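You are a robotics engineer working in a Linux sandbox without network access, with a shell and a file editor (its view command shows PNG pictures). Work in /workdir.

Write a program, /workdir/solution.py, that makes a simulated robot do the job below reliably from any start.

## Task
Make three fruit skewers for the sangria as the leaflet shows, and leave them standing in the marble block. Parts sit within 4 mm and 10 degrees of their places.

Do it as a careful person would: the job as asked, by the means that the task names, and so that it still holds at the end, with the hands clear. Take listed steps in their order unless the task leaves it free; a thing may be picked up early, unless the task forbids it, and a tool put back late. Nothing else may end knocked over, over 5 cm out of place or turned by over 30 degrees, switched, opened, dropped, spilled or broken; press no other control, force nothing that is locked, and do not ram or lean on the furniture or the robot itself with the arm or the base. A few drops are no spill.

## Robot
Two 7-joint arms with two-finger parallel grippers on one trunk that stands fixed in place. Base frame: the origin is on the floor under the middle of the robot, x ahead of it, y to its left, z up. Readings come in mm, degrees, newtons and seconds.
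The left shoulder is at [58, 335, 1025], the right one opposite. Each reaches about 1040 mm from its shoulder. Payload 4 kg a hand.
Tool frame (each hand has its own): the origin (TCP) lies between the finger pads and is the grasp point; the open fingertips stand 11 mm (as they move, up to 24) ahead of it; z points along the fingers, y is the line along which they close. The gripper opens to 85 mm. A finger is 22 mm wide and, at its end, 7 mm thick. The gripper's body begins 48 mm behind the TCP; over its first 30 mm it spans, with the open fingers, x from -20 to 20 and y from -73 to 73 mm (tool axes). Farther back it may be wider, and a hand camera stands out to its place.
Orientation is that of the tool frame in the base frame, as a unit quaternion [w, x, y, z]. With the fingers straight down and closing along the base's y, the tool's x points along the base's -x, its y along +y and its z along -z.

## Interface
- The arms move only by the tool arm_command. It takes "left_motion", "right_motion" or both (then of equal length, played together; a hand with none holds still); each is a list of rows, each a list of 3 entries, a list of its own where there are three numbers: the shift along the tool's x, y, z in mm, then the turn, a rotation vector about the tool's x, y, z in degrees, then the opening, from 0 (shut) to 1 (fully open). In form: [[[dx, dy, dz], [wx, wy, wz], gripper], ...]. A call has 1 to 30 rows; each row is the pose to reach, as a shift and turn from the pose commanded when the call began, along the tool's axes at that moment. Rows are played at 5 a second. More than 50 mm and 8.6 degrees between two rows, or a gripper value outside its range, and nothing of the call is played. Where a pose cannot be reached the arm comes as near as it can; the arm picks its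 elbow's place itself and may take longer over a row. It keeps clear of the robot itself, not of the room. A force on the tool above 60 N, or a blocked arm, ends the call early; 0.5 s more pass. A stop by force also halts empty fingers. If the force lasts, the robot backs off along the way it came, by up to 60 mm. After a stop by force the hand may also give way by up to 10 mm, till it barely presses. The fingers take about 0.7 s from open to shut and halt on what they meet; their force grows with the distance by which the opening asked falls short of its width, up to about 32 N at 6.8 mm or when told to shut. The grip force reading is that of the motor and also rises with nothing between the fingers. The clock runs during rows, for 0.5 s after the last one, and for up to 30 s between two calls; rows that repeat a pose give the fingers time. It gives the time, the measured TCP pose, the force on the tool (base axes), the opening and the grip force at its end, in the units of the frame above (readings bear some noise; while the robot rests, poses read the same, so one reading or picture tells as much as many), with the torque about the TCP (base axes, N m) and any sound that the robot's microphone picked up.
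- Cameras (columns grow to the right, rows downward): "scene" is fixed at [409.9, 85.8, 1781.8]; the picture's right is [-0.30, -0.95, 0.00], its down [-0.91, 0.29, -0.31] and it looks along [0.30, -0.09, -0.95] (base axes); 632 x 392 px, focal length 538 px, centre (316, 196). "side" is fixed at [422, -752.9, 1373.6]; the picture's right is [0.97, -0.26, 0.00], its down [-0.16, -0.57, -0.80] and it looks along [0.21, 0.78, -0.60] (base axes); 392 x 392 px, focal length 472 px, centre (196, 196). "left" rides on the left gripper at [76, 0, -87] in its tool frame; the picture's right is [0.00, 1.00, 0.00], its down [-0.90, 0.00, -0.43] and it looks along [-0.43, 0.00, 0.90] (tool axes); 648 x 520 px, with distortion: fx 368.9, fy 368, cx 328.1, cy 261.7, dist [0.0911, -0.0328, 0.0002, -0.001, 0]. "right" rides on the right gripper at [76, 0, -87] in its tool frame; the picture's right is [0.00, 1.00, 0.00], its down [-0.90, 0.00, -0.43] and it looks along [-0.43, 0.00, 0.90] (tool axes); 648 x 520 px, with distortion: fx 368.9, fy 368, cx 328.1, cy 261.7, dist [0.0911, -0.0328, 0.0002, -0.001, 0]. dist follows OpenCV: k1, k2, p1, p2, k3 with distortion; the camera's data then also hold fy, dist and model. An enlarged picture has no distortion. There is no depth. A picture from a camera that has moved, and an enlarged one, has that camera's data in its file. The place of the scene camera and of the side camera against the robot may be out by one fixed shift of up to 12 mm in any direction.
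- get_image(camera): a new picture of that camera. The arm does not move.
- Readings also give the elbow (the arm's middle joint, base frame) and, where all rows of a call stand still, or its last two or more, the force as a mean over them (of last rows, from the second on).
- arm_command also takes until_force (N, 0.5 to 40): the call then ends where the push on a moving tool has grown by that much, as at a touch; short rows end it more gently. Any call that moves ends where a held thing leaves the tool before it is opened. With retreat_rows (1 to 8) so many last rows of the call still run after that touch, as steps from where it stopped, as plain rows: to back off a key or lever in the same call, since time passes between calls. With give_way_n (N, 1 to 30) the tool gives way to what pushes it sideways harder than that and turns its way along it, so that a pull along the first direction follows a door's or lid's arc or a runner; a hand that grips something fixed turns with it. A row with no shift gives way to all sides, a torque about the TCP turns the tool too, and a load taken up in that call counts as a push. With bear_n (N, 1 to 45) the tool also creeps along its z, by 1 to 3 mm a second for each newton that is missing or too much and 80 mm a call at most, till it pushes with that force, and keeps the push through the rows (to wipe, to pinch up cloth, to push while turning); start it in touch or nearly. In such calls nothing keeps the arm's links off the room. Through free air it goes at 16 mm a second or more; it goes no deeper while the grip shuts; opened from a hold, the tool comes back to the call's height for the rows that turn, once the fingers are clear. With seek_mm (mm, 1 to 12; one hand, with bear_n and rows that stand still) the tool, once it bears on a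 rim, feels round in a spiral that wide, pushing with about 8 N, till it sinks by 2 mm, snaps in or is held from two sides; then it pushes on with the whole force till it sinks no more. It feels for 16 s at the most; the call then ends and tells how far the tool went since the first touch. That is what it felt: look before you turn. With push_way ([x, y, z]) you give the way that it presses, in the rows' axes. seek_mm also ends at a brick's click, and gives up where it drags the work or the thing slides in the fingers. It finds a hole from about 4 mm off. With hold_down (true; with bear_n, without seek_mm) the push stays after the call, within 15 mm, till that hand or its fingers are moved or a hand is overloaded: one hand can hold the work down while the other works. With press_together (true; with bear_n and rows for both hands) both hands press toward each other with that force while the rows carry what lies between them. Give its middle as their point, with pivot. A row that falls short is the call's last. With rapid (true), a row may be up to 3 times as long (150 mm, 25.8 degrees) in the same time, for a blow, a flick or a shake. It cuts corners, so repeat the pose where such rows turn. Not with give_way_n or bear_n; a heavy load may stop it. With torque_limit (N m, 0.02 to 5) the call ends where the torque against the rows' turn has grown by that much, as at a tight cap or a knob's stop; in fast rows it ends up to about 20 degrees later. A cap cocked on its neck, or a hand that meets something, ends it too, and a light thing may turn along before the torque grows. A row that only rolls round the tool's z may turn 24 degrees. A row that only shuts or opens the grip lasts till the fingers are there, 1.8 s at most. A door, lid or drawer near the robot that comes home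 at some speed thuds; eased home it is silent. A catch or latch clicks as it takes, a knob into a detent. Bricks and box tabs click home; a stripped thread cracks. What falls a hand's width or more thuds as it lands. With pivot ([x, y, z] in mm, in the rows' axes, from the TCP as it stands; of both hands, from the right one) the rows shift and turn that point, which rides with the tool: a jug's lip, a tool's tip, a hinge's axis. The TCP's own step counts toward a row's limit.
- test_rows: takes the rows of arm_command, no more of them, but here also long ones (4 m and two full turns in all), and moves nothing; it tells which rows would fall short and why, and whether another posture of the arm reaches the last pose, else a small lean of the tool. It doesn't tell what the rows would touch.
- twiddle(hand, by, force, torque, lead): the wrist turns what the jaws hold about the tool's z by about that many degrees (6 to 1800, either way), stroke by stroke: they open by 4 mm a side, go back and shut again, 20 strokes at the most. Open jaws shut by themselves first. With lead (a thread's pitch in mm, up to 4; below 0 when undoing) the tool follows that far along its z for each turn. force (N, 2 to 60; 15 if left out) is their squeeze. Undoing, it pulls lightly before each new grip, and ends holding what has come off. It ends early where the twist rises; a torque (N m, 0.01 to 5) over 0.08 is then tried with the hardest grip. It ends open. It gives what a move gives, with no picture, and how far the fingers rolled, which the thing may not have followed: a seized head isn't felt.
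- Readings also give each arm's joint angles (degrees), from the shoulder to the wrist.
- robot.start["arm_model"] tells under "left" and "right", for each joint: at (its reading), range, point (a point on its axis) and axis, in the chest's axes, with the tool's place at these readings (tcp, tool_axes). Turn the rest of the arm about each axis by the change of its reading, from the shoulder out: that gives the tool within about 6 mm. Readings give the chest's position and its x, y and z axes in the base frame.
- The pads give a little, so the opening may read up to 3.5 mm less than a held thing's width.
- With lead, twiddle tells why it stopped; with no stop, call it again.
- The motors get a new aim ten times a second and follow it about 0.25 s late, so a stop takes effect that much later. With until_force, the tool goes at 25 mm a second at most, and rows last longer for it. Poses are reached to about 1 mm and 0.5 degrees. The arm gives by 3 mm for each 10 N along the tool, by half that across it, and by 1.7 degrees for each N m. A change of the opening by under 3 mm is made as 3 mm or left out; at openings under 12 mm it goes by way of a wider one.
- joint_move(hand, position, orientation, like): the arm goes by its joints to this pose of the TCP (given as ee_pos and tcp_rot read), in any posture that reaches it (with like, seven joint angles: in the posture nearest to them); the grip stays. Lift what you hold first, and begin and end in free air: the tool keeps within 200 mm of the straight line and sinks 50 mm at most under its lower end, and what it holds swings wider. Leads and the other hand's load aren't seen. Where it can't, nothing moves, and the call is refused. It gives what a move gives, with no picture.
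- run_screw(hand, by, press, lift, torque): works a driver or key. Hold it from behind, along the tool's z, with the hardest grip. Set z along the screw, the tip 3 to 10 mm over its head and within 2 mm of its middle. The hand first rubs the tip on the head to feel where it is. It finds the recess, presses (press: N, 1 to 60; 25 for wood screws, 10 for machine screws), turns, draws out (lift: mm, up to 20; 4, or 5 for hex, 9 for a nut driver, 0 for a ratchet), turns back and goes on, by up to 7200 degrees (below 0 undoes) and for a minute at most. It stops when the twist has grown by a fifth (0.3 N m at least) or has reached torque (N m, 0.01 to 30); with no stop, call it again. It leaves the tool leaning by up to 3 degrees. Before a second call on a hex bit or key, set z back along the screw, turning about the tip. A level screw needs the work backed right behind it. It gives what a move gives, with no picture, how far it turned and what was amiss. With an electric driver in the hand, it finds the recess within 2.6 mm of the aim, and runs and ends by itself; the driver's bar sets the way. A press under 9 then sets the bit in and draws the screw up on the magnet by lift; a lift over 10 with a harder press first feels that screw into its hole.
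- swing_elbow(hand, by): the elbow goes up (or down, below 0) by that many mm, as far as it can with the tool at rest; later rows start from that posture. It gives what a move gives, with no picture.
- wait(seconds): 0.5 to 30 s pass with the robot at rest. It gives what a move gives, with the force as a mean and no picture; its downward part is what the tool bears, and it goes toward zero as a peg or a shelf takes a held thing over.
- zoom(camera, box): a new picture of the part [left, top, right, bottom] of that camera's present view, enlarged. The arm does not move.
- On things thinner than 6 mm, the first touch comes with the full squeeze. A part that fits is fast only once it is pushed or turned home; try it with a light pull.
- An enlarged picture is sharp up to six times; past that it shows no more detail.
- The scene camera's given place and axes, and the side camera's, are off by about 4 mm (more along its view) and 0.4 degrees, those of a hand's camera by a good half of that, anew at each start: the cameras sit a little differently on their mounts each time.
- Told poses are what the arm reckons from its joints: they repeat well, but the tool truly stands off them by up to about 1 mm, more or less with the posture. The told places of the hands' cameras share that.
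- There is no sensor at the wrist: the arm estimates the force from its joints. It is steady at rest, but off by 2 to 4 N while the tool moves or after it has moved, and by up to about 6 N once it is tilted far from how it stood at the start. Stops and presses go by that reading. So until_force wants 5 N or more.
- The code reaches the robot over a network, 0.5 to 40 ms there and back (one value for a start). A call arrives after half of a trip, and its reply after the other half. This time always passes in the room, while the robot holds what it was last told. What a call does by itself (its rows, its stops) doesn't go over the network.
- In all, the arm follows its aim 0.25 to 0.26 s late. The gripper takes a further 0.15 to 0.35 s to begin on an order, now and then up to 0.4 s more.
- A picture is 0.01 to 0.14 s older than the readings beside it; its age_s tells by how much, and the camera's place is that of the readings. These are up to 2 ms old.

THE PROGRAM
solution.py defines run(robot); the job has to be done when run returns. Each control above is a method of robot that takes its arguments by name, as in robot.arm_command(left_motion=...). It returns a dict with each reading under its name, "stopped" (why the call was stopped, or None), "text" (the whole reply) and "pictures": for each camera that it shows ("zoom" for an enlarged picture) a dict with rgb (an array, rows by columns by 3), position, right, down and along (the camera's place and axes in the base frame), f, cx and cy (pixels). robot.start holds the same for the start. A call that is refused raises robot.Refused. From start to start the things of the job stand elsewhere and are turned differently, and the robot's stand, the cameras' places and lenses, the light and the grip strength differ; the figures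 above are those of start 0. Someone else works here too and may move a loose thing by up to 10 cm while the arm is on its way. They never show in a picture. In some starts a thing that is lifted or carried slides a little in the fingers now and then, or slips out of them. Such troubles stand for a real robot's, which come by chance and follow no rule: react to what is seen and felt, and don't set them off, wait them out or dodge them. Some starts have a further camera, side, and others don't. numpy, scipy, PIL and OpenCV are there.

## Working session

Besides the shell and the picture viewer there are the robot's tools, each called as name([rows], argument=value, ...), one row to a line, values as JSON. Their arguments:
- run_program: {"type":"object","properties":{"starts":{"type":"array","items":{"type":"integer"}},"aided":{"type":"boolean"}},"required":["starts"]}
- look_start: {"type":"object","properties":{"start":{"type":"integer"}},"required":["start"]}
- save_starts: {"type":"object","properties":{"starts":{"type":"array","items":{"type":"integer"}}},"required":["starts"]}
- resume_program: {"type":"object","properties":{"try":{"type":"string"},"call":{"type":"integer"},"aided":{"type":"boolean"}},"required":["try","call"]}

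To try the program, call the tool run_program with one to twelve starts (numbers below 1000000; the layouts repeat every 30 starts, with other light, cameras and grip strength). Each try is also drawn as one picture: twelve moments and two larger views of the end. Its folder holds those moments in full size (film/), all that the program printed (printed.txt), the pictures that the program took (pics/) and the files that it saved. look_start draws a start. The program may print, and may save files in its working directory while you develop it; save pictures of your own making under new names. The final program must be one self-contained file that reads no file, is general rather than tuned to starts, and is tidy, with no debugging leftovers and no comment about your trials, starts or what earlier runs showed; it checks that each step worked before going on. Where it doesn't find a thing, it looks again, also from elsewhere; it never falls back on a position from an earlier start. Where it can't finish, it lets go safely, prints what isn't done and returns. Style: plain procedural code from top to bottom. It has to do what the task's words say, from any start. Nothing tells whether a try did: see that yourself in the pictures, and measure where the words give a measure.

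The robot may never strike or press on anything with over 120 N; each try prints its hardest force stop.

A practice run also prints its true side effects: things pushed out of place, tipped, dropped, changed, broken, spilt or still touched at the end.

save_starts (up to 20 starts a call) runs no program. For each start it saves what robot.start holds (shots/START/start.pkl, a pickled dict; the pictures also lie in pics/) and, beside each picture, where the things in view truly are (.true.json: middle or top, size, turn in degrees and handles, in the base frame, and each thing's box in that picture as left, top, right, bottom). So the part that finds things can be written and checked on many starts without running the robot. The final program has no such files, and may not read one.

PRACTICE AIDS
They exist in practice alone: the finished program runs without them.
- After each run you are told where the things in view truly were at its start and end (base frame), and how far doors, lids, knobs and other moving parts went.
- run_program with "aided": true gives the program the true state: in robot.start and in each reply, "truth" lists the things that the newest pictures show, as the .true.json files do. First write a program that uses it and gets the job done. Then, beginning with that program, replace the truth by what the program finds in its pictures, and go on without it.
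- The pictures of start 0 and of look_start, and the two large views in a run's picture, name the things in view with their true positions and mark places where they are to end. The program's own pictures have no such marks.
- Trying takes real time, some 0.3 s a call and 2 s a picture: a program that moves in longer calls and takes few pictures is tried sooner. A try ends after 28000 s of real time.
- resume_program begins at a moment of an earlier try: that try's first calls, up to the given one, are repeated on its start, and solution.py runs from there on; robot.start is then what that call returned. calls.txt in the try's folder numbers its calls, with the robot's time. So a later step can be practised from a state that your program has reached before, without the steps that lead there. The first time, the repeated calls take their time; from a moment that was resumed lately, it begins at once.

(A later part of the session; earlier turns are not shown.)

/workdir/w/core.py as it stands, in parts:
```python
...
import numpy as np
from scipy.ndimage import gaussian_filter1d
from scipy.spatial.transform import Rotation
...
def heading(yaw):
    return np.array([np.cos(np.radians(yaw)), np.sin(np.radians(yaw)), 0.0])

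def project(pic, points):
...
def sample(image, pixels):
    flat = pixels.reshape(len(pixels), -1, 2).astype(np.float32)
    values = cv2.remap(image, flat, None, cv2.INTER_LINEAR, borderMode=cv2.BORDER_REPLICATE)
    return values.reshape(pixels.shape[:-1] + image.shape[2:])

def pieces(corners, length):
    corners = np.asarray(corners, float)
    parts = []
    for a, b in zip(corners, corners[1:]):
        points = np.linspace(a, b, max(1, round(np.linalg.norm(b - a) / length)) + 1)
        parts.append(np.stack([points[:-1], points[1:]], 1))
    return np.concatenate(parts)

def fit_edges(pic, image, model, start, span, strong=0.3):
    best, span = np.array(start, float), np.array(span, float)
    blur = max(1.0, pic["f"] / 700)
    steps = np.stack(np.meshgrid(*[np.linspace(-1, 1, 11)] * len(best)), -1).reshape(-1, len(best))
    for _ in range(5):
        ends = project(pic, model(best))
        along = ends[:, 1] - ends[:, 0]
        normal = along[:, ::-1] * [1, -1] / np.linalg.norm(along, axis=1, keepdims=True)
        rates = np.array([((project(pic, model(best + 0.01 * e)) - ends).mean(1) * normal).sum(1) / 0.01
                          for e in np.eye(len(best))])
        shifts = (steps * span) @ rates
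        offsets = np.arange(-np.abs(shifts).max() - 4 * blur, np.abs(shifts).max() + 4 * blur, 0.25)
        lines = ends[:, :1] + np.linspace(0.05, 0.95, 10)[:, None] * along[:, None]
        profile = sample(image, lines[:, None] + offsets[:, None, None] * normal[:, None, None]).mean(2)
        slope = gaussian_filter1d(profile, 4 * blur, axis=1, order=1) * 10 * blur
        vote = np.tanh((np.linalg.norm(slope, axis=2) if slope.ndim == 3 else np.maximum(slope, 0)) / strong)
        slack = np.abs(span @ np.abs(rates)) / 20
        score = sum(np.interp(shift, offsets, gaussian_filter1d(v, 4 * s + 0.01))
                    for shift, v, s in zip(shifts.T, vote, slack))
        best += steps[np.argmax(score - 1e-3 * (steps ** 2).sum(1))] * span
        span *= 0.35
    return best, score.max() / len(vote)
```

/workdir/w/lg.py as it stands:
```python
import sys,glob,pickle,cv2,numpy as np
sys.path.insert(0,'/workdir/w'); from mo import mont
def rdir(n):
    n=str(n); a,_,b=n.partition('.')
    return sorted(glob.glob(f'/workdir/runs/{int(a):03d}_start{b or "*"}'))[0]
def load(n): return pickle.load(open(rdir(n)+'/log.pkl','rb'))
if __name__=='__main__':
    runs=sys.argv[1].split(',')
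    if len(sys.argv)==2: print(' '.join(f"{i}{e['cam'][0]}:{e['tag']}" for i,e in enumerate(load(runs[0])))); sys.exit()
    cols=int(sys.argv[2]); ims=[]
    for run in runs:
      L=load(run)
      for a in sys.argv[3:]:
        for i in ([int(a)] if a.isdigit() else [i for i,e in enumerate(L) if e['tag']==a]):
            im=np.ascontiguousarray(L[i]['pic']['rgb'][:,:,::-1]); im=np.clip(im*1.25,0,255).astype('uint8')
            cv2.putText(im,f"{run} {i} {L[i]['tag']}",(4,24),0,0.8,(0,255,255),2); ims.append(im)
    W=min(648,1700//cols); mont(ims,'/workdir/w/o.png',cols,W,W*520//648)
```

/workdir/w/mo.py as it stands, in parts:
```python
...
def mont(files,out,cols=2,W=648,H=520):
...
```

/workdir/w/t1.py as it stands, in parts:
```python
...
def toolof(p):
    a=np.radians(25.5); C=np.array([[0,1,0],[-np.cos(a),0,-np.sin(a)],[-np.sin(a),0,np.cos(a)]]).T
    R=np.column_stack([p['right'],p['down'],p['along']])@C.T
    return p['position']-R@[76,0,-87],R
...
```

View /workdir/w/o.png

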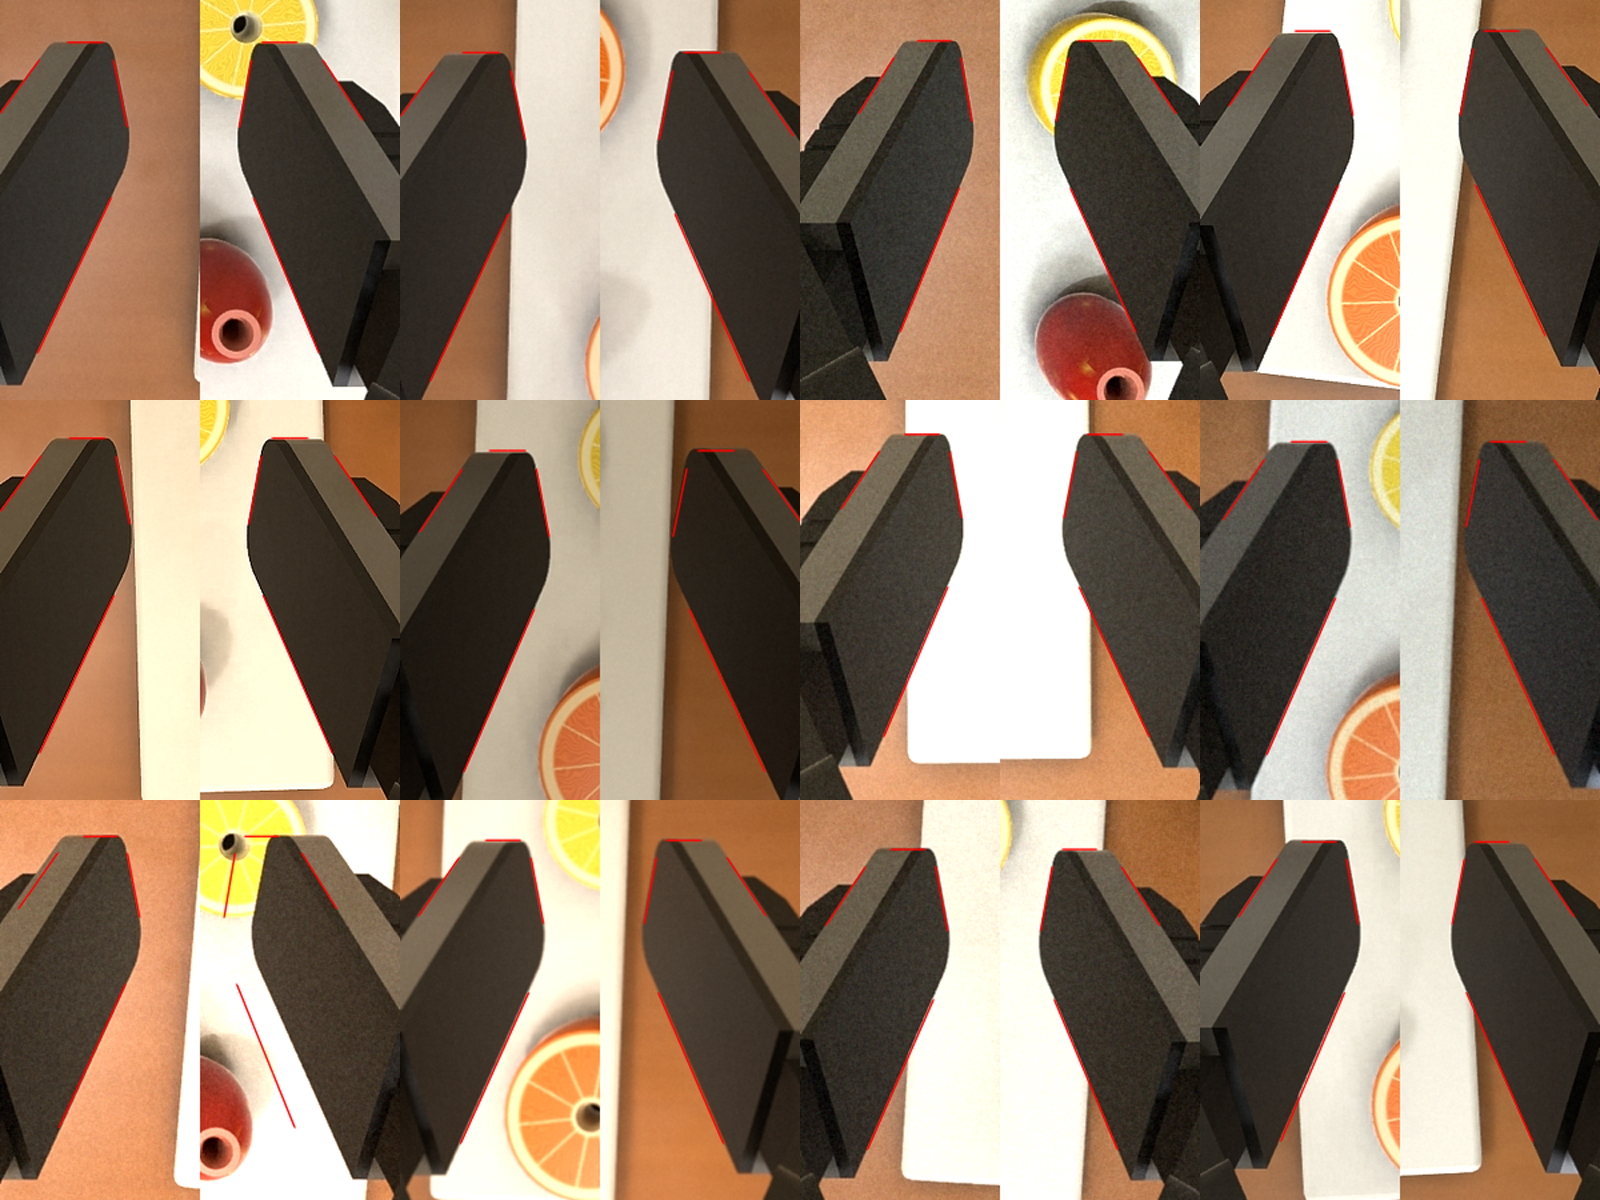

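```bash
cd /workdir; python3 - <<'E'
s=open('w/core.py').read()
i=s.index('def fit_edges')
s=s[:i].replace("import gaussian_filter1d","import gaussian_filter1d, maximum_filter1d")+'''def fit_edges(pic, image, model, start, span, strong=0.3):
    best, span = np.array(start, float), np.array(span, float)
    blur = max(1.0, pic["f"] / 700)
    count = 17 if len(best) > 3 else 35
    steps = np.stack(np.meshgrid(*[np.linspace(-1, 1, count)] * len(best)), -1).reshape(-1, len(best))
    for _ in range(4):
        ends = project(pic, model(best))
        along = ends[:, 1] - ends[:, 0]
        normal = along[:, ::-1] * [-1, 1] / np.linalg.norm(along, axis=1, keepdims=True)
        rates = np.array([((project(pic, model(best + 0.01 * e)) - ends).mean(1) * normal).sum(1) / 0.01
                          for e in np.eye(len(best))]) * span[:, None]
        reach = np.abs(rates).sum(0)
        offsets = np.arange(-reach.max() - 4 * blur, reach.max() + 4 * blur, 0.25)
        lines = ends[:, :1] + np.linspace(0.05, 0.95, 10)[:, None] * along[:, None]
        profile = sample(image, lines[:, None] + offsets[:, None, None] * normal[:, None, None]).mean(2)
        slope = gaussian_filter1d(profile, 4 * blur, axis=1, order=1) * 10 * blur
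        votes = np.tanh((np.linalg.norm(slope, axis=2) if slope.ndim == 3 else np.maximum(slope, 0)) / strong)
        score = sum(np.interp(steps @ rate, offsets, maximum_filter1d(vote, 2 * int(2 * far / count) + 1))
                    for rate, vote, far in zip(rates.T, votes, reach)) / len(votes)
        best += steps[np.argmax(score - 1e-3 * (steps ** 2).sum(1))] * span
        span *= 0.3
    return best, score.max()

def finger_edges(opening):
    y = opening / 2
    one = np.concatenate([pieces([[11, y + 6.55, 5], [11, y + 6.55, -5]], 5),
                          pieces([[8.95, y + 1, 11], [8.95, y + 6, 11]], 2.5),
                          pieces([[-6, y - 0.15, 11], [6, y - 0.15, 11]], 6),
                          pieces([[-11, y + 0.1, -22], [-11, y + 0.1, 2]], 8)])
    return np.concatenate([one, one[:, ::-1] * [1, -1, 1]])

HUES = {"orange": (13, 34, 0.25), "melon": (62, 150, 0.16), "lemon": (45, 62, 0.3), "strawberry": (-25, 13, 0.3),
        "skewer": (33, 46, 0.28)}
TABLE_AREA = (500, 900, -440, 440)

def top_view(pic, height, area=TABLE_AREA, scale=1):
    x, y = np.meshgrid(np.arange(area[0], area[1], 1 / scale), np.arange(area[2], area[3], 1 / scale), indexing="ij")
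    pixels = project(pic, np.stack([x, y, np.full_like(x, height)], -1))
    rgb = cv2.remap(pic["rgb"], pixels.astype(np.float32), None, cv2.INTER_LINEAR)
    return rgb

def colour_mask(rgb, kind):
    hue, saturation, value = np.moveaxis(cv2.cvtColor(rgb, cv2.COLOR_RGB2HSV), -1, 0)
    low, high, least = HUES[kind]
    return ((hue - low) % 360 < high - low) & (saturation > least) & (value > 12)

def match_shape(mask, outline, yaws, least):
    size = int(np.linalg.norm(outline, axis=1).max()) + 6
    best, turn = np.zeros(mask.shape, np.float32), np.zeros(mask.shape)
    for yaw in yaws:
        corners = outline @ np.array([heading(yaw)[:2], heading(yaw + 90)[:2]]) + size
        inside = cv2.fillConvexPoly(np.zeros((2 * size + 1,) * 2, np.float32),
                                    np.round(16 * corners[:, ::-1]).astype(np.int32), 1, shift=4)
        around = cv2.dilate(inside, cv2.getStructuringElement(cv2.MORPH_ELLIPSE, (11, 11))) - inside
        score = cv2.filter2D(mask.astype(np.float32), -1, inside / inside.sum() - around / around.sum())
        turn[score > best] = yaw
        best = np.maximum(best, score)
    found = []
    while best.max() > least:
        row, column = np.unravel_index(best.argmax(), best.shape)
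        found.append((np.array([row + TABLE_AREA[0], column + TABLE_AREA[2], 0.0]), turn[row, column], best.max()))
        cv2.fillConvexPoly(best, np.round(1.6 * outline @ np.array([heading(turn[row, column])[1::-1],
            heading(turn[row, column] + 90)[1::-1]]) + [column, row]).astype(np.int32), 0)
    return found

def rectangle(length, width):
    return np.array([[1, 1], [-1, 1], [-1, -1], [1, -1]]) * [length / 2, width / 2]

def circle(radius, count=24):
    turn = np.linspace(0, 2 * np.pi, count + 1)
    return radius * np.column_stack([np.cos(turn), np.sin(turn)])
'''
open('w/core.py','w').write(s)
E
cat > w/t2.py <<'E'
import sys,time; sys.path.insert(0,'w')
from t1 import *
def calib(L):
    C={}
    for e in L:
        if e['tag']=='fingers':
            p=e['pic']; t,R=toolof(p); w=e['last'][e['cam']+'_opening']
            A=np.array([p['right'],p['down'],p['along']])
            d,q=fit_edges(p,np.log(p['rgb'][:,:,0].astype('float32')+8),lambda d:finger_edges(w)@R.T+t-d@A,[0,0,0],[7,7,12])
            rgb=p['rgb'].reshape(-1,3).astype(float); lo=rgb.min(1); wh=np.median(rgb[lo>=np.percentile(lo,85)],0)
            C[e['cam']]=(d,wh.mean()/wh,q,R.T@(d@A))
    return C
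def fix(e,C):
    p=dict(e['pic']); d,g=C[e['cam']][:2]
    p['position']=p['position']+d@np.array([p['right'],p['down'],p['along']])
    p['rgb']=cv2.GaussianBlur((p['rgb']*g).astype('float32'),(0,0),0.7); return p
NM={'orange':'orange wheel','melon':'melon ball','lemon':'lemon wheel','strawberry':'cored strawberry','skewer':'bamboo skewer'}
FR={'orange':(54,12),'melon':(31,25),'lemon':(44,12),'strawberry':(34,31)}
if __name__=='__main__':
  for s in range(1,7):
    L=load(f'7.{s}'); C=calib(L); T=L[7]['truth']
    print(s,[(C[h][3],round(C[h][2],2)) for h in C])
    for e in L:
        if e['tag'] in('survey','middle'):
            p=fix(e,C); t0=time.time(); out=[]
            for k,(W,H) in FR.items():
                m=colour_mask(top_view(p,749+H/2),k)
                for c,a,q in match_shape(m,circle(W/2),[0],0.4):
                    tr=min([t for t in T if t['name']==NM[k]],key=lambda t:np.hypot(*(c-t['centre'])[:2]))
                    d=(c-tr['centre'])[:2]
                    out.append(f"{k[0]}{d.astype(int)}{q:.2f}" if np.abs(d).max()<8 else f"FALSE{k[0]}{c[:2]}{q:.2f}")
            m=colour_mask(top_view(p,748),'skewer')
            for c,a,q in match_shape(m,rectangle(62,18),range(0,180,5),0.4):
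                yaws=np.concatenate([a+np.arange(-8,9),a+180+np.arange(-8,9)])
                pts=np.array([c[:2]-[500,-440]+np.arange(36,130,3)[:,None]*heading(y)[:2] for y in yaws])
                sc=sample(cv2.GaussianBlur(m.astype('float32'),(0,0),1.5),pts[...,::-1]).mean(1); y=yaws[sc.argmax()]
                root=c+30*heading(y)
                tr=min([t for t in T if t['name']==NM['skewer']],key=lambda t:np.hypot(*(root-t['centre']-22.5*heading(t['yaw']))[:2]))
                d=(root-tr['centre']-22.5*heading(tr['yaw']))[:2]
                out.append(f"K{np.round(d)}{(y-tr['yaw'])%360-180:.0f}:{q:.2f}/{sc.max():.2f}")
            print('  ',e['cam'][0],e['tag'][:3],' '.join(out),round(time.time()-t0,1))
E
python3 w/t2.py
```

```text
1 [(array([ 9.65, -5.35, -3.81]), np.float64(0.19)), (array([ 12.12,  -1.99, -12.55]), np.float64(0.14))]
   l sur FALSEo[830.   9.]0.47 FALSEo[665.   5.]0.41 FALSEm[615. 312.]0.93 FALSEm[701. 307.]0.91 FALSEm[785. 204.]0.74 FALSEl[696. 206.]0.88 FALSEl[792. 299.]0.88 FALSEs[610. 217.]0.84 K[12.  5.]1:0.80/0.21 K[14.  6.]0:0.76/0.55 K[15. 23.]1:0.67/0.70 0.7
   r sur FALSEo[ 589. -237.]0.52 FALSEo[833.  11.]0.51 FALSEo[ 691. -342.]0.51 FALSEo[ 774. -243.]0.51 FALSEo[660.  19.]0.46 FALSEo[553.  21.]0.42 FALSEl[ 688. -244.]0.83 s[5 1]0.87 FALSEs[ 772. -348.]0.76 K[ 7. 16.]0:0.84/0.13 K[  4. -14.]0:0.56/0.65 0.6
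   l mid FALSEo[848. 229.]0.54 FALSEo[ 835. -216.]0.50 FALSEo[ 597. -237.]0.47 FALSEo[ 543. -216.]0.43 FALSEo[ 778. -238.]0.41 FALSEm[782. 209.]0.65 FALSEl[694. 216.]0.77 FALSEs[611. 219.]0.62 K[9. 9.]-1:0.88/0.83 K[ 8. 12.]1:0.88/0.80 K[11. 14.]0:0.87/0.87 0.6
   r mid FALSEo[ 835. -225.]0.51 FALSEo[857. 236.]0.51 FALSEo[542. 235.]0.42 FALSEm[781. 213.]0.61 FALSEl[690. 221.]0.61 FALSEs[602. 223.]0.61 K[1. 1.]-1:0.88/0.89 K[ 6. 11.]0:0.86/0.90 K[-2.  9.]1:0.77/0.82 0.7
2 [(array([-11.27,   4.82,  11.47]), np.float64(0.23)), (array([ 2.37,  2.45, 12.77]), np.float64(0.17))]
   l sur FALSEo[601.  15.]0.50 FALSEm[739. 188.]0.91 FALSEm[656. 277.]0.86 FALSEm[577. 276.]0.84 FALSEl[739. 275.]0.85 FALSEl[658. 185.]0.84 FALSEs[577. 190.]0.71 K[-11.   4.]0:0.86/0.46 K[-12.  68.]-175:0.74/0.00 K[-10.  45.]0:0.46/0.16 0.6
   r sur FALSEo[ 610. -227.]0.93 FALSEo[ 688. -329.]0.87 o[ 4 -3]0.76 FALSEo[558. -10.]0.54 FALSEo[613.  -9.]0.50 FALSEo[ 812. -409.]0.43 l[ 7 -4]0.87 s[3 1]0.80 FALSEs[ 603. -321.]0.74 K[ 5. -8.]1:0.86/0.19 K[  8. -17.]0:0.76/0.75 0.7
   l mid FALSEo[ 601. -214.]0.75 FALSEo[824. 201.]0.49 FALSEo[ 816. -207.]0.43 FALSEm[742. 169.]0.84 FALSEl[661. 166.]0.70 FALSEl[ 682. -226.]0.41 FALSEs[586. 167.]0.70 K[-0. -9.]0:0.78/0.63 K[ -8. -12.]0:0.76/0.78 K[-6. -4.]-1:0.76/0.72 0.7
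   r mid FALSEo[ 614. -217.]0.69 FALSEo[838. 209.]0.48 FALSEo[ 839. -210.]0.44 FALSEm[759. 181.]0.79 FALSEl[676. 178.]0.81 FALSEl[ 699. -231.]0.42 FALSEs[597. 178.]0.70 K[12. -5.]0:0.85/0.63 K[ 8. -5.]0:0.83/0.84 K[ 9. -2.]0:0.82/0.80 0.7
3 [(array([ 1.9 , -1.78, 14.5 ]), np.float64(0.14)), (array([ 8.02, -1.8 , -4.73]), np.float64(0.13))]
   l sur FALSEo[811. 409.]0.46 m[6 2]0.95 FALSEm[614. 328.]0.92 m[4 4]0.89 l[4 2]0.90 l[7 5]0.88 s[6 4]0.68 K[5. 9.]-1:0.88/0.78 K[9. 8.]0:0.83/0.19 0.6
   r sur o[2 5]0.60 o[7 2]0.59 o[7 4]0.55 FALSEo[543.   6.]0.45 l[7 4]0.86 s[4 1]0.81 s[7 2]0.79 K[5. 6.]1:0.85/0.88 K[ 10. -25.]0:0.48/0.58 0.6
   l mid FALSEo[ 600. -214.]0.63 FALSEo[ 768. -218.]0.55 FALSEo[838. 214.]0.54 FALSEo[ 824. -201.]0.48 FALSEo[ 817. -157.]0.44 FALSEo[ 636. -144.]0.42 FALSEm[784. 224.]0.52 FALSEl[702. 224.]0.62 FALSEl[ 685. -222.]0.43 FALSEs[622. 217.]0.55 K[11.  3.]0:0.83/0.78 K[8. 1.]0:0.82/0.84 K[9. 5.]-1:0.79/0.79 0.6
   r mid o[ 3 -2]0.62 FALSEo[ 771. -232.]0.56 FALSEo[846. 234.]0.52 FALSEo[ 831. -218.]0.48 FALSEo[547. 230.]0.46 FALSEo[ 825. -167.]0.44 FALSEo[ 637. -154.]0.44 m[6 6]0.56 FALSEl[696. 240.]0.65 l[ 5 -3]0.46 s[1 2]0.63 K[ 6. 10.]0:0.88/0.92 K[-2.  4.]1:0.84/0.84 K[ 3. -5.]0:0.83/0.86 K[-164. -167.]85:0.51/1.00 K[-40. 220.]-175:0.43/0.12 K[ -82. -110.]-21:0.43/0.13 0.6
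4 [(array([ 3.49,  1.67, 14.78]), np.float64(0.17)), (array([ 2.55,  2.37, 10.44]), np.float64(0.19))]
   l sur FALSEo[814. 402.]0.45 FALSEo[703.  17.]0.43 FALSEm[705. 335.]0.94 m[ 3 -4]0.89 FALSEm[625. 334.]0.89 FALSEl[790. 333.]0.87 l[ 5 -3]0.81 s[ 7 -4]0.70 K[7. 1.]-1:0.89/0.37 K[-33.  52.]-8:0.59/0.00 0.6
   r sur o[ 7 -3]0.90 o[ 6 -1]0.89 o[ 3 -3]0.79 FALSEo[558.  -6.]0.54 FALSEo[815. -12.]0.45 FALSEo[ 816. -303.]0.45 FALSEo[701.  -8.]0.44 l[ 4 -4]0.86 s[0 0]0.81 s[ 5 -2]0.75 K[ 6. -1.]1:0.82/0.88 K[ 5. -5.]0:0.80/0.43 0.6
   l mid FALSEo[ 599. -216.]0.68 FALSEo[ 766. -222.]0.56 FALSEo[845. 205.]0.54 FALSEl[ 684. -223.]0.52 FALSEl[709. 225.]0.41 K[14. -5.]1:0.83/0.52 K[10. -8.]-1:0.81/0.84 K[12. -2.]-1:0.80/0.76 0.6
   r mid FALSEo[ 593. -219.]0.69 o[5 7]0.60 FALSEo[844. 208.]0.55 FALSEo[ 555. -104.]0.42 l[6 6]0.56 K[ 6. -3.]-1:0.86/0.86 K[ 8. -2.]1:0.86/0.58 K[ 6. -2.]0:0.84/0.83 0.6
5 [(array([ 5.12,  6.66, -3.53]), np.float64(0.27)), (array([10.15,  0.78, -3.57]), np.float64(0.1))]
   l sur FALSEo[659.  -2.]0.48 m[ 5 -6]0.97 m[ 7 -6]0.93 FALSEm[775. 197.]0.78 FALSEl[784. 292.]0.91 l[ 6 -7]0.91 s[ 3 -7]0.79 K[  4. -12.]1:0.84/0.55 K[  7. -13.]0:0.80/0.50 K[ 7. 34.]0:0.42/0.49 0.6
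   r sur o[7 2]0.67 FALSEo[ 693. -314.]0.65 FALSEo[ 782. -221.]0.58 FALSEo[662.   8.]0.50 FALSEo[553.   6.]0.49 FALSEo[717.   5.]0.46 FALSEl[ 698. -223.]0.87 s[7 0]0.79 FALSEs[ 777. -323.]0.79 K[8. 5.]1:0.82/0.30 0.6
   l mid FALSEo[ 601. -225.]0.70 FALSEo[ 778. -231.]0.65 FALSEo[834. 218.]0.48 FALSEo[ 839. -222.]0.46 FALSEo[825. 139.]0.40 FALSEm[775. 207.]0.66 l[5 1]0.83 FALSEl[ 692. -236.]0.64 s[ 5 -7]0.69 K[ 5. -3.]0:0.89/0.88 K[ 3. -8.]0:0.87/0.84 K[ 1. -4.]1:0.86/0.77 0.6
   r mid FALSEo[ 782. -224.]0.71 o[ 7 -1]0.69 FALSEo[836. 224.]0.48 FALSEo[ 845. -223.]0.46 FALSEo[560. 128.]0.41 FALSEo[828. 147.]0.41 FALSEm[775. 209.]0.66 FALSEl[687. 217.]0.84 FALSEl[ 696. -230.]0.75 s[6 1]0.72 K[ 6. -1.]0:0.90/0.92 K[8. 5.]0:0.89/0.93 K[3. 4.]1:0.88/0.86 K[-155. -234.]93:0.55/1.00 0.6
6 [(array([-11.34,  -6.01,   2.49]), np.float64(0.16)), (array([ 0.61, -0.66,  8.5 ]), np.float64(0.22))]
   l sur FALSEo[802.  24.]0.44 FALSEo[797. 171.]0.42 FALSEm[679. 339.]0.96 FALSEm[598. 343.]0.91 FALSEm[758. 241.]0.89 FALSEl[764. 331.]0.89 FALSEl[673. 244.]0.86 FALSEs[592. 252.]0.72 K[-12.  12.]-1:0.87/0.71 K[-10.  12.]-1:0.80/0.12 K[-11.  24.]0:0.77/0.78 0.6
   r sur o[ 5 -1]0.93 o[3 1]0.89 o[ 0 -2]0.79 FALSEo[818. -10.]0.49 FALSEo[551.  -6.]0.47 l[ 3 -2]0.86 s[-3  1]0.83 s[2 1]0.73 K[ 6. -7.]-2:0.78/0.01 K[  6. -32.]1:0.60/0.59 0.6
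   l mid FALSEo[ 761. -208.]0.73 FALSEo[ 593. -217.]0.59 FALSEo[819. 223.]0.49 FALSEo[ 539. -199.]0.45 FALSEo[ 819. -204.]0.42 FALSEo[535. 221.]0.40 FALSEm[760. 228.]0.74 FALSEl[678. 232.]0.57 FALSEl[ 680. -217.]0.50 K[-8.  8.]0:0.85/0.66 K[-7.  6.]0:0.84/0.77 K[-10.   6.]0:0.81/0.83 0.6
   r mid FALSEo[ 776. -215.]0.74 FALSEo[ 607. -225.]0.59 FALSEo[829. 213.]0.50 FALSEo[ 835. -216.]0.43 FALSEo[557. 213.]0.42 FALSEo[ 553. -208.]0.41 FALSEm[774. 221.]0.77 FALSEl[691. 225.]0.60 FALSEl[ 694. -226.]0.53 K[ 8. -1.]1:0.86/0.74 K[6. 1.]0:0.83/0.57 K[ 4. -2.]1:0.81/0.80 0.6
```

```bash
cd /workdir; sed -i 's/along\[:, ::-1\] \* \[-1, 1\]/along[:, ::-1] * [1, -1]/' w/core.py; python3 w/t2.py | cut -c1-330; cat > w/t3.py <<'E'
import sys,time; sys.path.insert(0,'w')
from t2 import *
ims=[]
for s in (1,3,5):
    L=load(f'7.{s}'); C=calib(L)
    for e in L:
        if e['tag'] in('survey','fingers') and e['cam']=='right':
            p=fix(e,C); v=top_view(p,760,(500,900,-440,0)); h=cv2.cvtColor(v,cv2.COLOR_RGB2HSV)
            ims+=[np.clip(v[::-1,::-1,::-1]*1.3,0,255).astype('uint8'),cv2.applyColorMap(np.clip((h[::-1,::-1,1]-.3)/.7*255,0,255).astype('uint8'),cv2.COLORMAP_JET)]
mont(ims,'w/o.png',4,440,400)
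E
python3 w/t3.py
```

```text
1 [(array([-1.08,  2.56,  1.66]), np.float64(0.86)), (array([-2.53,  1.15,  6.26]), np.float64(0.83))]
   l sur FALSEo[816.   9.]0.46 m[2 2]0.96 m[2 2]0.96 m[4 2]0.82 l[2 2]0.91 l[2 3]0.89 s[1 2]0.79 K[4. 1.]0:0.82/0.49 K[ 4. -4.]0:0.77/0.13 K[ 7. 23.]0:0.65/0.65 0.6
   r sur o[0 1]0.82 o[0 1]0.80 o[0 1]0.67 FALSEo[812. -11.]0.48 FALSEo[551.  -3.]0.47 FALSEo[ 810. -408.]0.44 FALSEo[650.  -6.]0.41 l[0 1]0.87 s[-2  3]0.80 s[-1  1]0.76 K[-1. -2.]1:0.80/0.07 K[ -1. -36.]0:0.51/0.57 0.6
   l mid FALSEo[835. 215.]0.60 FALSEo[ 823. -217.]0.49 o[5 6]0.45 FALSEo[ 540. -215.]0.41 m[2 0]0.68 l[2 3]0.80 s[ 4 -3]0.65 K[3. 2.]0:0.92/0.79 K[3. 2.]-1:0.86/0.81 K[4. 3.]-1:0.85/0.85 0.6
   r mid FALSEo[832. 214.]0.54 FALSEo[ 819. -210.]0.48 m[-1 -1]0.68 l[-1  2]0.80 s[ 1 -4]0.64 K[-0.  2.]0:0.89/0.80 K[0. 1.]-1:0.88/0.82 K[0. 3.]0:0.87/0.86 0.6
2 [(array([ 2.24, -2.12, -3.56]), np.float64(0.87)), (array([-2.11, -1.  ,  0.25]), np.float64(0.86))]
   l sur FALSEo[609.   6.]0.53 FALSEo[823.  12.]0.41 m[-1  0]0.96 m[0 0]0.93 m[0 0]0.86 l[-1  0]0.91 l[-1  0]0.90 s[-2  2]0.80 K[5. 3.]9:0.81/0.00 K[ 0. -1.]0:0.81/0.50 K[-5. 35.]1:0.50/0.55 0.6
   r sur o[0 0]0.80 o[0 1]0.75 o[-2  1]0.64 FALSEo[547.   2.]0.54 FALSEo[605.   2.]0.52 FALSEo[ 808. -410.]0.43 l[-1  0]0.88 s[-2  2]0.82 s[-1 -1]0.78 K[-3.  1.]1:0.82/0.21 K[-1. -5.]0:0.79/0.81 0.6
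   l mid o[1 3]0.73 FALSEo[845. 224.]0.48 FALSEo[ 830. -215.]0.45 o[-1  7]0.45 m[-1 -1]0.76 l[-1  0]0.80 l[-1  4]0.46 s[ 1 -5]0.70 K[-1. -1.]0:0.85/0.83 K[-1.  1.]0:0.84/0.86 K[-1. -0.]0:0.84/0.67 0.6
   r mid o[2 2]0.69 FALSEo[835. 219.]0.48 FALSEo[ 834. -213.]0.45 m[-2  0]0.73 l[-2  0]0.83 l[0 3]0.45 s[ 0 -4]0.68 K[-1. -0.]1:0.87/0.67 K[-1.  2.]0:0.87/0.84 K[-1. -0.]0:0.85/0.85 0.6
3 [(array([-2.45,  1.65,  2.72]), np.float64(0.86)), (array([-1.61, -1.53,  4.29]), np.float64(0.84))]
   l sur FALSEo[809. 409.]0.45 m[0 0]0.95 m[0 0]0.95 m[-1  0]0.85 l[-1 -1]0.87 l[-1  1]0.83 s[-2  0]0.73 K[-1.  1.]-1:0.83/0.82 K[-1. -1.]0:0.82/0.20 0.6
   r sur o[-1  2]0.78 o[0 2]0.77 o[-1  3]0.66 FALSEo[539.  -4.]0.43 l[0 2]0.88 s[-3  4]0.78 s[-1  1]0.75 K[-1.  3.]1:0.85/0.78 K[ 163. -371.]-82:0.47/0.14 K[  4. -37.]0:0.45/0.24 0.6
   l mid o[0 4]0.64 o[-1  6]0.56 FALSEo[835. 219.]0.55 FALSEo[ 819. -212.]0.48 FALSEo[ 812. -164.]0.45 FALSEo[ 634. -149.]0.43 m[-1 -7]0.54 l[ 0 -3]0.63 l[-1  3]0.47 FALSEs[612. 224.]0.59 K[0. 1.]-1:0.88/0.87 K[-1. -0.]0:0.86/0.82 K[-1. -2.]-1:0.81/0.82 K[-164. -164.]91:0.60/0.99 K[-132.  -98.]75:0.41/0.23 0.6
   r mid o[2 6]0.62 FALSEo[ 763. -225.]0.55 FALSEo[834. 222.]0.52 FALSEo[ 820. -208.]0.49 FALSEo[ 814. -162.]0.44 FALSEo[547. 215.]0.44 FALSEo[ 635. -148.]0.42 m[-3 -7]0.52 l[-2 -1]0.63 l[-1  5]0.42 s[-1 -7]0.58 K[-1.  5.]-1:0.90/0.87 K[-2.  2.]1:0.86/0.82 K[-0.  0.]0:0.86/0.85 K[-163. -162.]94:0.50/0.97 K[-25. 154.]-4:0.41/0.11
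4 [(array([-0.89, -1.88, -0.4 ]), np.float64(0.86)), (array([-1.69, -1.16,  2.46]), np.float64(0.8))]
   l sur FALSEo[811. 410.]0.46 FALSEo[695.  11.]0.45 m[ 0 -2]0.96 m[ 0 -1]0.94 m[-1 -2]0.84 l[-1 -2]0.90 l[-1  0]0.87 s[-2 -1]0.74 K[-1. -2.]-1:0.87/0.41 K[ 6. 63.]-178:0.63/0.00 0.6
   r sur o[-1  1]0.83 o[-1  2]0.80 o[-2  1]0.72 FALSEo[550.   2.]0.53 FALSEo[811.  -4.]0.46 FALSEo[695.   1.]0.45 FALSEo[ 812. -299.]0.44 l[-2  1]0.87 s[-4  3]0.83 s[-2  1]0.78 K[-1.  7.]1:0.82/0.86 K[-1.  1.]1:0.80/0.45 0.6
   l mid o[1 3]0.68 o[-2  4]0.58 FALSEo[842. 219.]0.54 l[-2  3]0.55 l[ 0 -5]0.45 K[ 0. -1.]-1:0.88/0.89 K[-1. -1.]1:0.87/0.57 K[-1. -2.]0:0.86/0.82 0.6
   r mid o[1 4]0.68 o[-1  7]0.61 FALSEo[840. 217.]0.54 FALSEo[ 547. -100.]0.43 l[-1  5]0.58 K[-1.  2.]-1:0.88/0.89 K[-1.  1.]1:0.87/0.60 K[-2.  0.]0:0.86/0.84 0.6
5 [(array([-2.4 ,  0.64,  2.01]), np.float64(0.87)), (array([-0.16,  0.97, -0.07]), np.float64(0.82))]
   l sur FALSEo[653.  11.]0.47 m[ 1 -1]0.95 m[ 1 -1]0.93 m[0 0]0.84 l[0 0]0.90 l[0 1]0.89 s[-2  0]0.74 K[ 1. -2.]-1:0.85/0.48 K[ 1. -3.]0:0.84/0.50 K[ 2. 47.]0:0.41/0.45 0.6
   r sur o[-1  1]0.78 o[0 1]0.76 o[-1  1]0.65 FALSEo[545.   0.]0.50 FALSEo[652.   3.]0.49 FALSEo[708.  -2.]0.44 l[0 0]0.87 s[-3  2]0.77 s[-2  0]0.76 K[-1.  0.]1:0.84/0.27 0.6
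   l mid o[1 3]0.73 o[-1  5]0.66 FALSEo[825. 218.]0.48 FALSEo[ 831. -210.]0.44 FALSEo[816. 141.]0.40 m[1 2]0.68 l[1 1]0.80 l[-1  1]0.63 s[ 2 -7]0.71 K[ 0. -0.]0:0.85/0.86 K[-0. -1.]0:0.85/0.82 K[-0.  0.]0:0.84/0.78 0.6
   r mid o[1 3]0.75 o[-1  4]0.73 FALSEo[824. 217.]0.48 FALSEo[ 834. -217.]0.46 FALSEo[556. 123.]0.41 FALSEo[816. 144.]0.41 m[-1 -1]0.68 l[-1  2]0.84 l[0 0]0.77 s[ 0 -5]0.74 K[-1.  1.]0:0.90/0.85 K[-0.  2.]1:0.90/0.90 K[-0.  0.]0:0.89/0.88 K[-155. -228.]93:0.54/1.00 0.6
6 [(array([ 1.89,  0.95, -0.9 ]), np.float64(0.85)), (array([ 0.76, -0.69, -1.1 ]), np.float64(0.84))]
   l sur FALSEo[818.   9.]0.45 FALSEo[812. 161.]0.42 m[1 0]0.95 m[ 1 -1]0.94 m[ 0 -1]0.88 l[-1  1]0.90 l[ 0 -1]0.89 s[-1 -1]0.76 K[-0. -1.]-1:0.87/0.74 K[-0. -1.]-1:0.81/0.13 K[-0. 10.]0:0.79/0.82 0.6
   r sur o[1 0]0.84 o[1 0]0.77 o[0 0]0.68 FALSEo[819.  -3.]0.49 FALSEo[547.   2.]0.48 l[ 1 -1]0.88 s[-2  1]0.83 s[-1  0]0.77 K[ 44. -26.]0:0.80/0.04 K[  1. -24.]0:0.62/0.64 0.6
   l mid o[-2  5]0.70 o[0 7]0.61 FALSEo[831. 220.]0.50 FALSEo[ 545. -214.]0.46 FALSEo[544. 219.]0.42 FALSEo[ 833. -216.]0.42 m[ 1 -6]0.74 l[ 1 -3]0.61 l[-1  3]0.53 K[1. 1.]0:0.87/0.70 K[1. 1.]1:0.86/0.82 K[0. 2.]0:0.84/0.86 0.6
   r mid o[-2  5]0.73 o[0 5]0.61 FALSEo[830. 220.]0.49 FALSEo[ 545. -216.]0.43 FALSEo[ 834. -220.]0.43 FALSEo[549. 221.]0.43 FALSEo[500.   5.]0.42 m[ 0 -6]0.79 l[ 0 -3]0.63 l[0 1]0.56 K[ 1. -0.]1:0.87/0.78 K[-0.  0.]0:0.87/0.60 K[-0.  2.]1:0.85/0.79 0.6
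```

View /workdir/w/o.png

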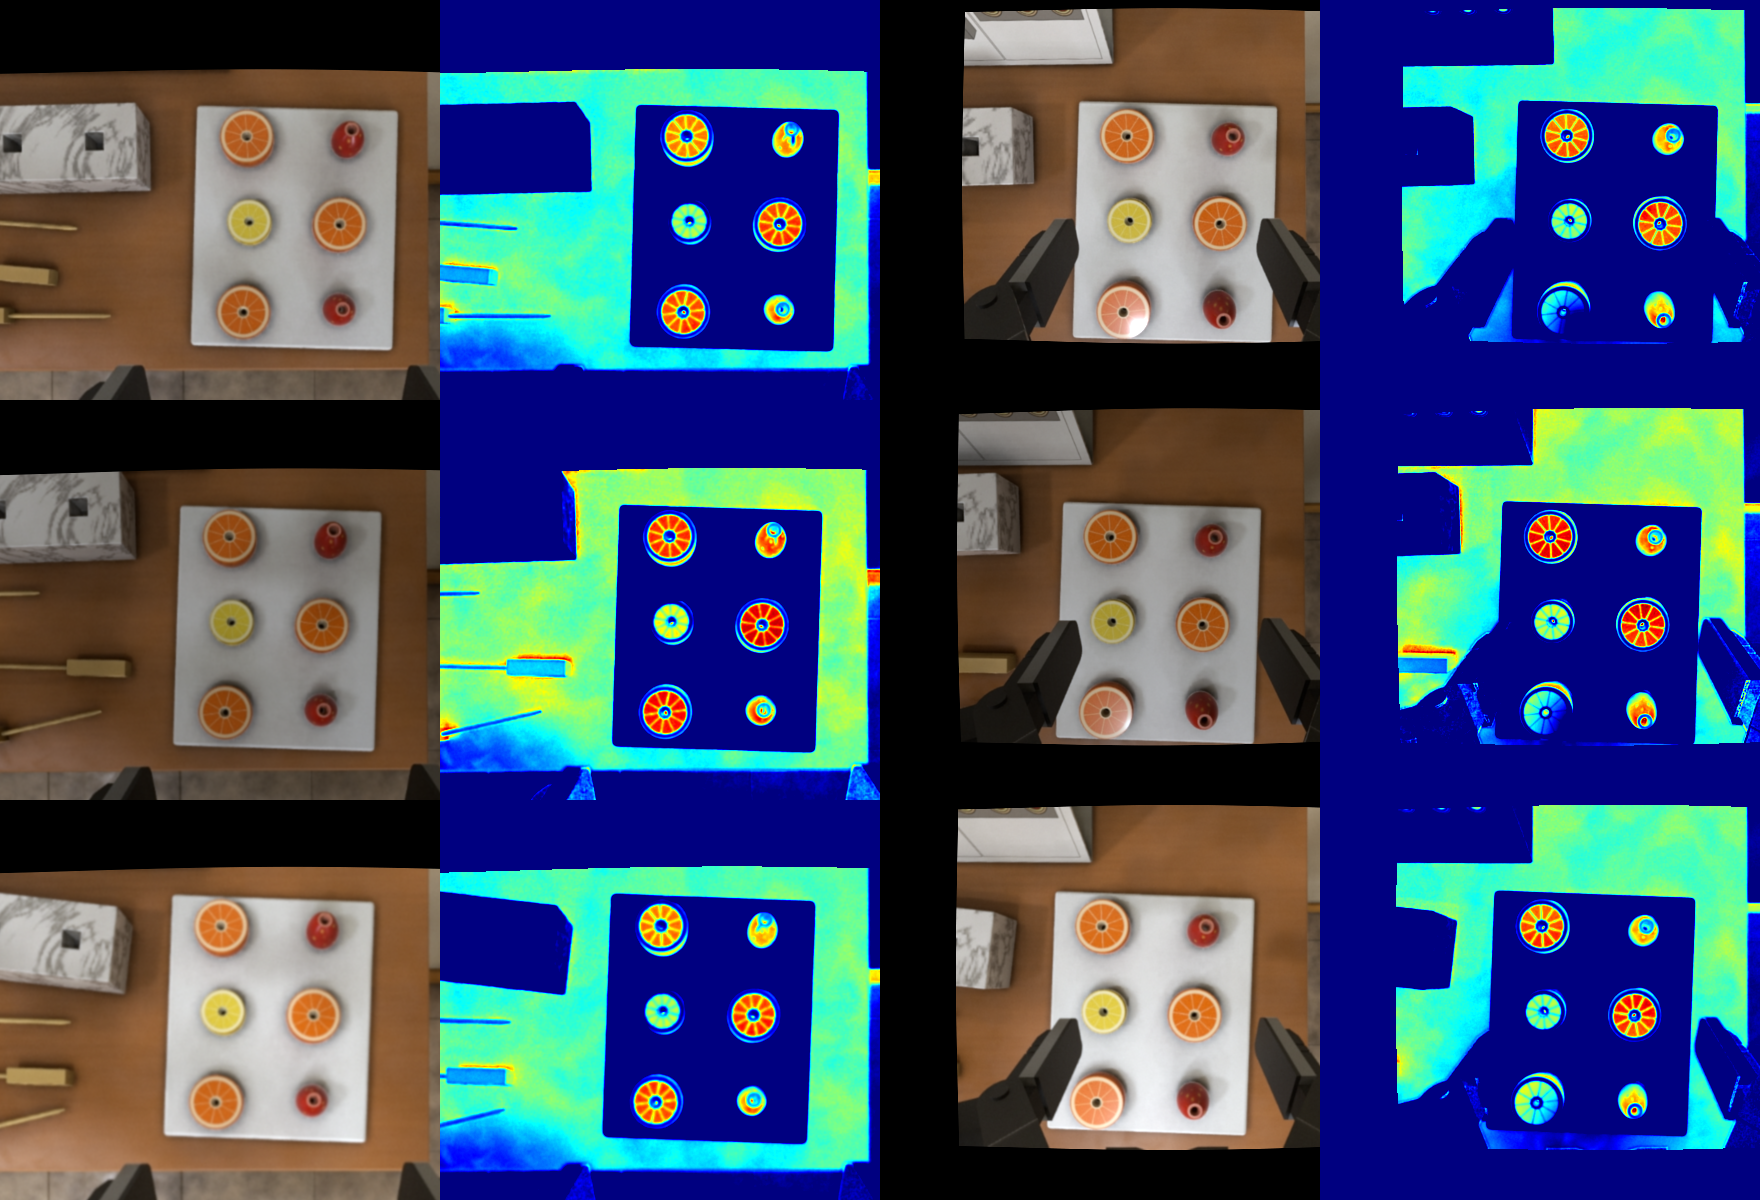

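```bash
cd /workdir; cat > w/t4.py <<'E'
import sys,time; sys.path.insert(0,'w')
from t2 import *
L=load(6); 
for e in L[:2]: e['tag']='fingers'
C=calib(L); print(C)
ims=[]
for i in (37,38,58,59,79,80,107,108):
    e=L[i]; p=fix(e,C); t,R=toolof(e['pic'])
    tr=min([x for x in e['truth']],key=lambda x:np.linalg.norm(x['centre']-t)); c=np.array(tr['centre'],float); top=c[2]+tr['size'][2]/2
    v=top_view(p,top,(c[0]-20,c[0]+20,c[1]-20,c[1]+20),10)[::-1,::-1,::-1]
    im=np.ascontiguousarray(np.clip(v*1.5,0,255).astype('uint8'))
    for k in range(0,400,10): cv2.line(im,(k,0),(k,12 if k%50==0 else 5),(255,255,255),1)
    ims.append(im); print(i,tr['name'],c,np.round(p['position']-c))
mont(ims,'w/o.png',4,400,400)
E
python3 w/t4.py; python3 -c "
import sys; sys.path.insert(0,'w')
from lg import *
L=load('7.1'); print(L[3]['pic'].keys())"; grep -m3 -n "zoom\|get_image" runs/007_start1/calls.txt
```

```text
{'left': (array([-0.76,  0.75,  5.81]), array([0.95, 0.99, 1.07]), np.float64(0.7787907130703783), array([-3.18, -0.76,  4.93])), 'right': (array([-0.56, -2.34,  3.84]), array([0.95, 0.98, 1.08]), np.float64(0.8403292270926177), array([ 0.46, -0.56,  4.47]))}
37 orange wheel [684.  73. 940.] [ -1.  -0. 133.]
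38 orange wheel [748.  81. 935.] [ -1.   0. 133.]
58 melon ball [684.  74. 948.] [ -6.   1. 123.]
59 melon ball [749.  83. 942.] [ -6.   1. 122.]
79 lemon wheel [681.  74. 941.] [ -3.   1. 129.]
80 lemon wheel [746.  83. 934.] [ -3.   1. 128.]
107 cored strawberry [694.  -3. 950.] [ -3.  -1. 122.]
108 cored strawberry [758.   4. 945.] [ -3.  -1. 123.]
dict_keys(['position', 'right', 'down', 'along', 'f', 'cx', 'cy', 'age_s', 'rgb'])
3:3 10.3 s get_image
4:4 10.3 s get_image
6:6 12.4 s get_image
```

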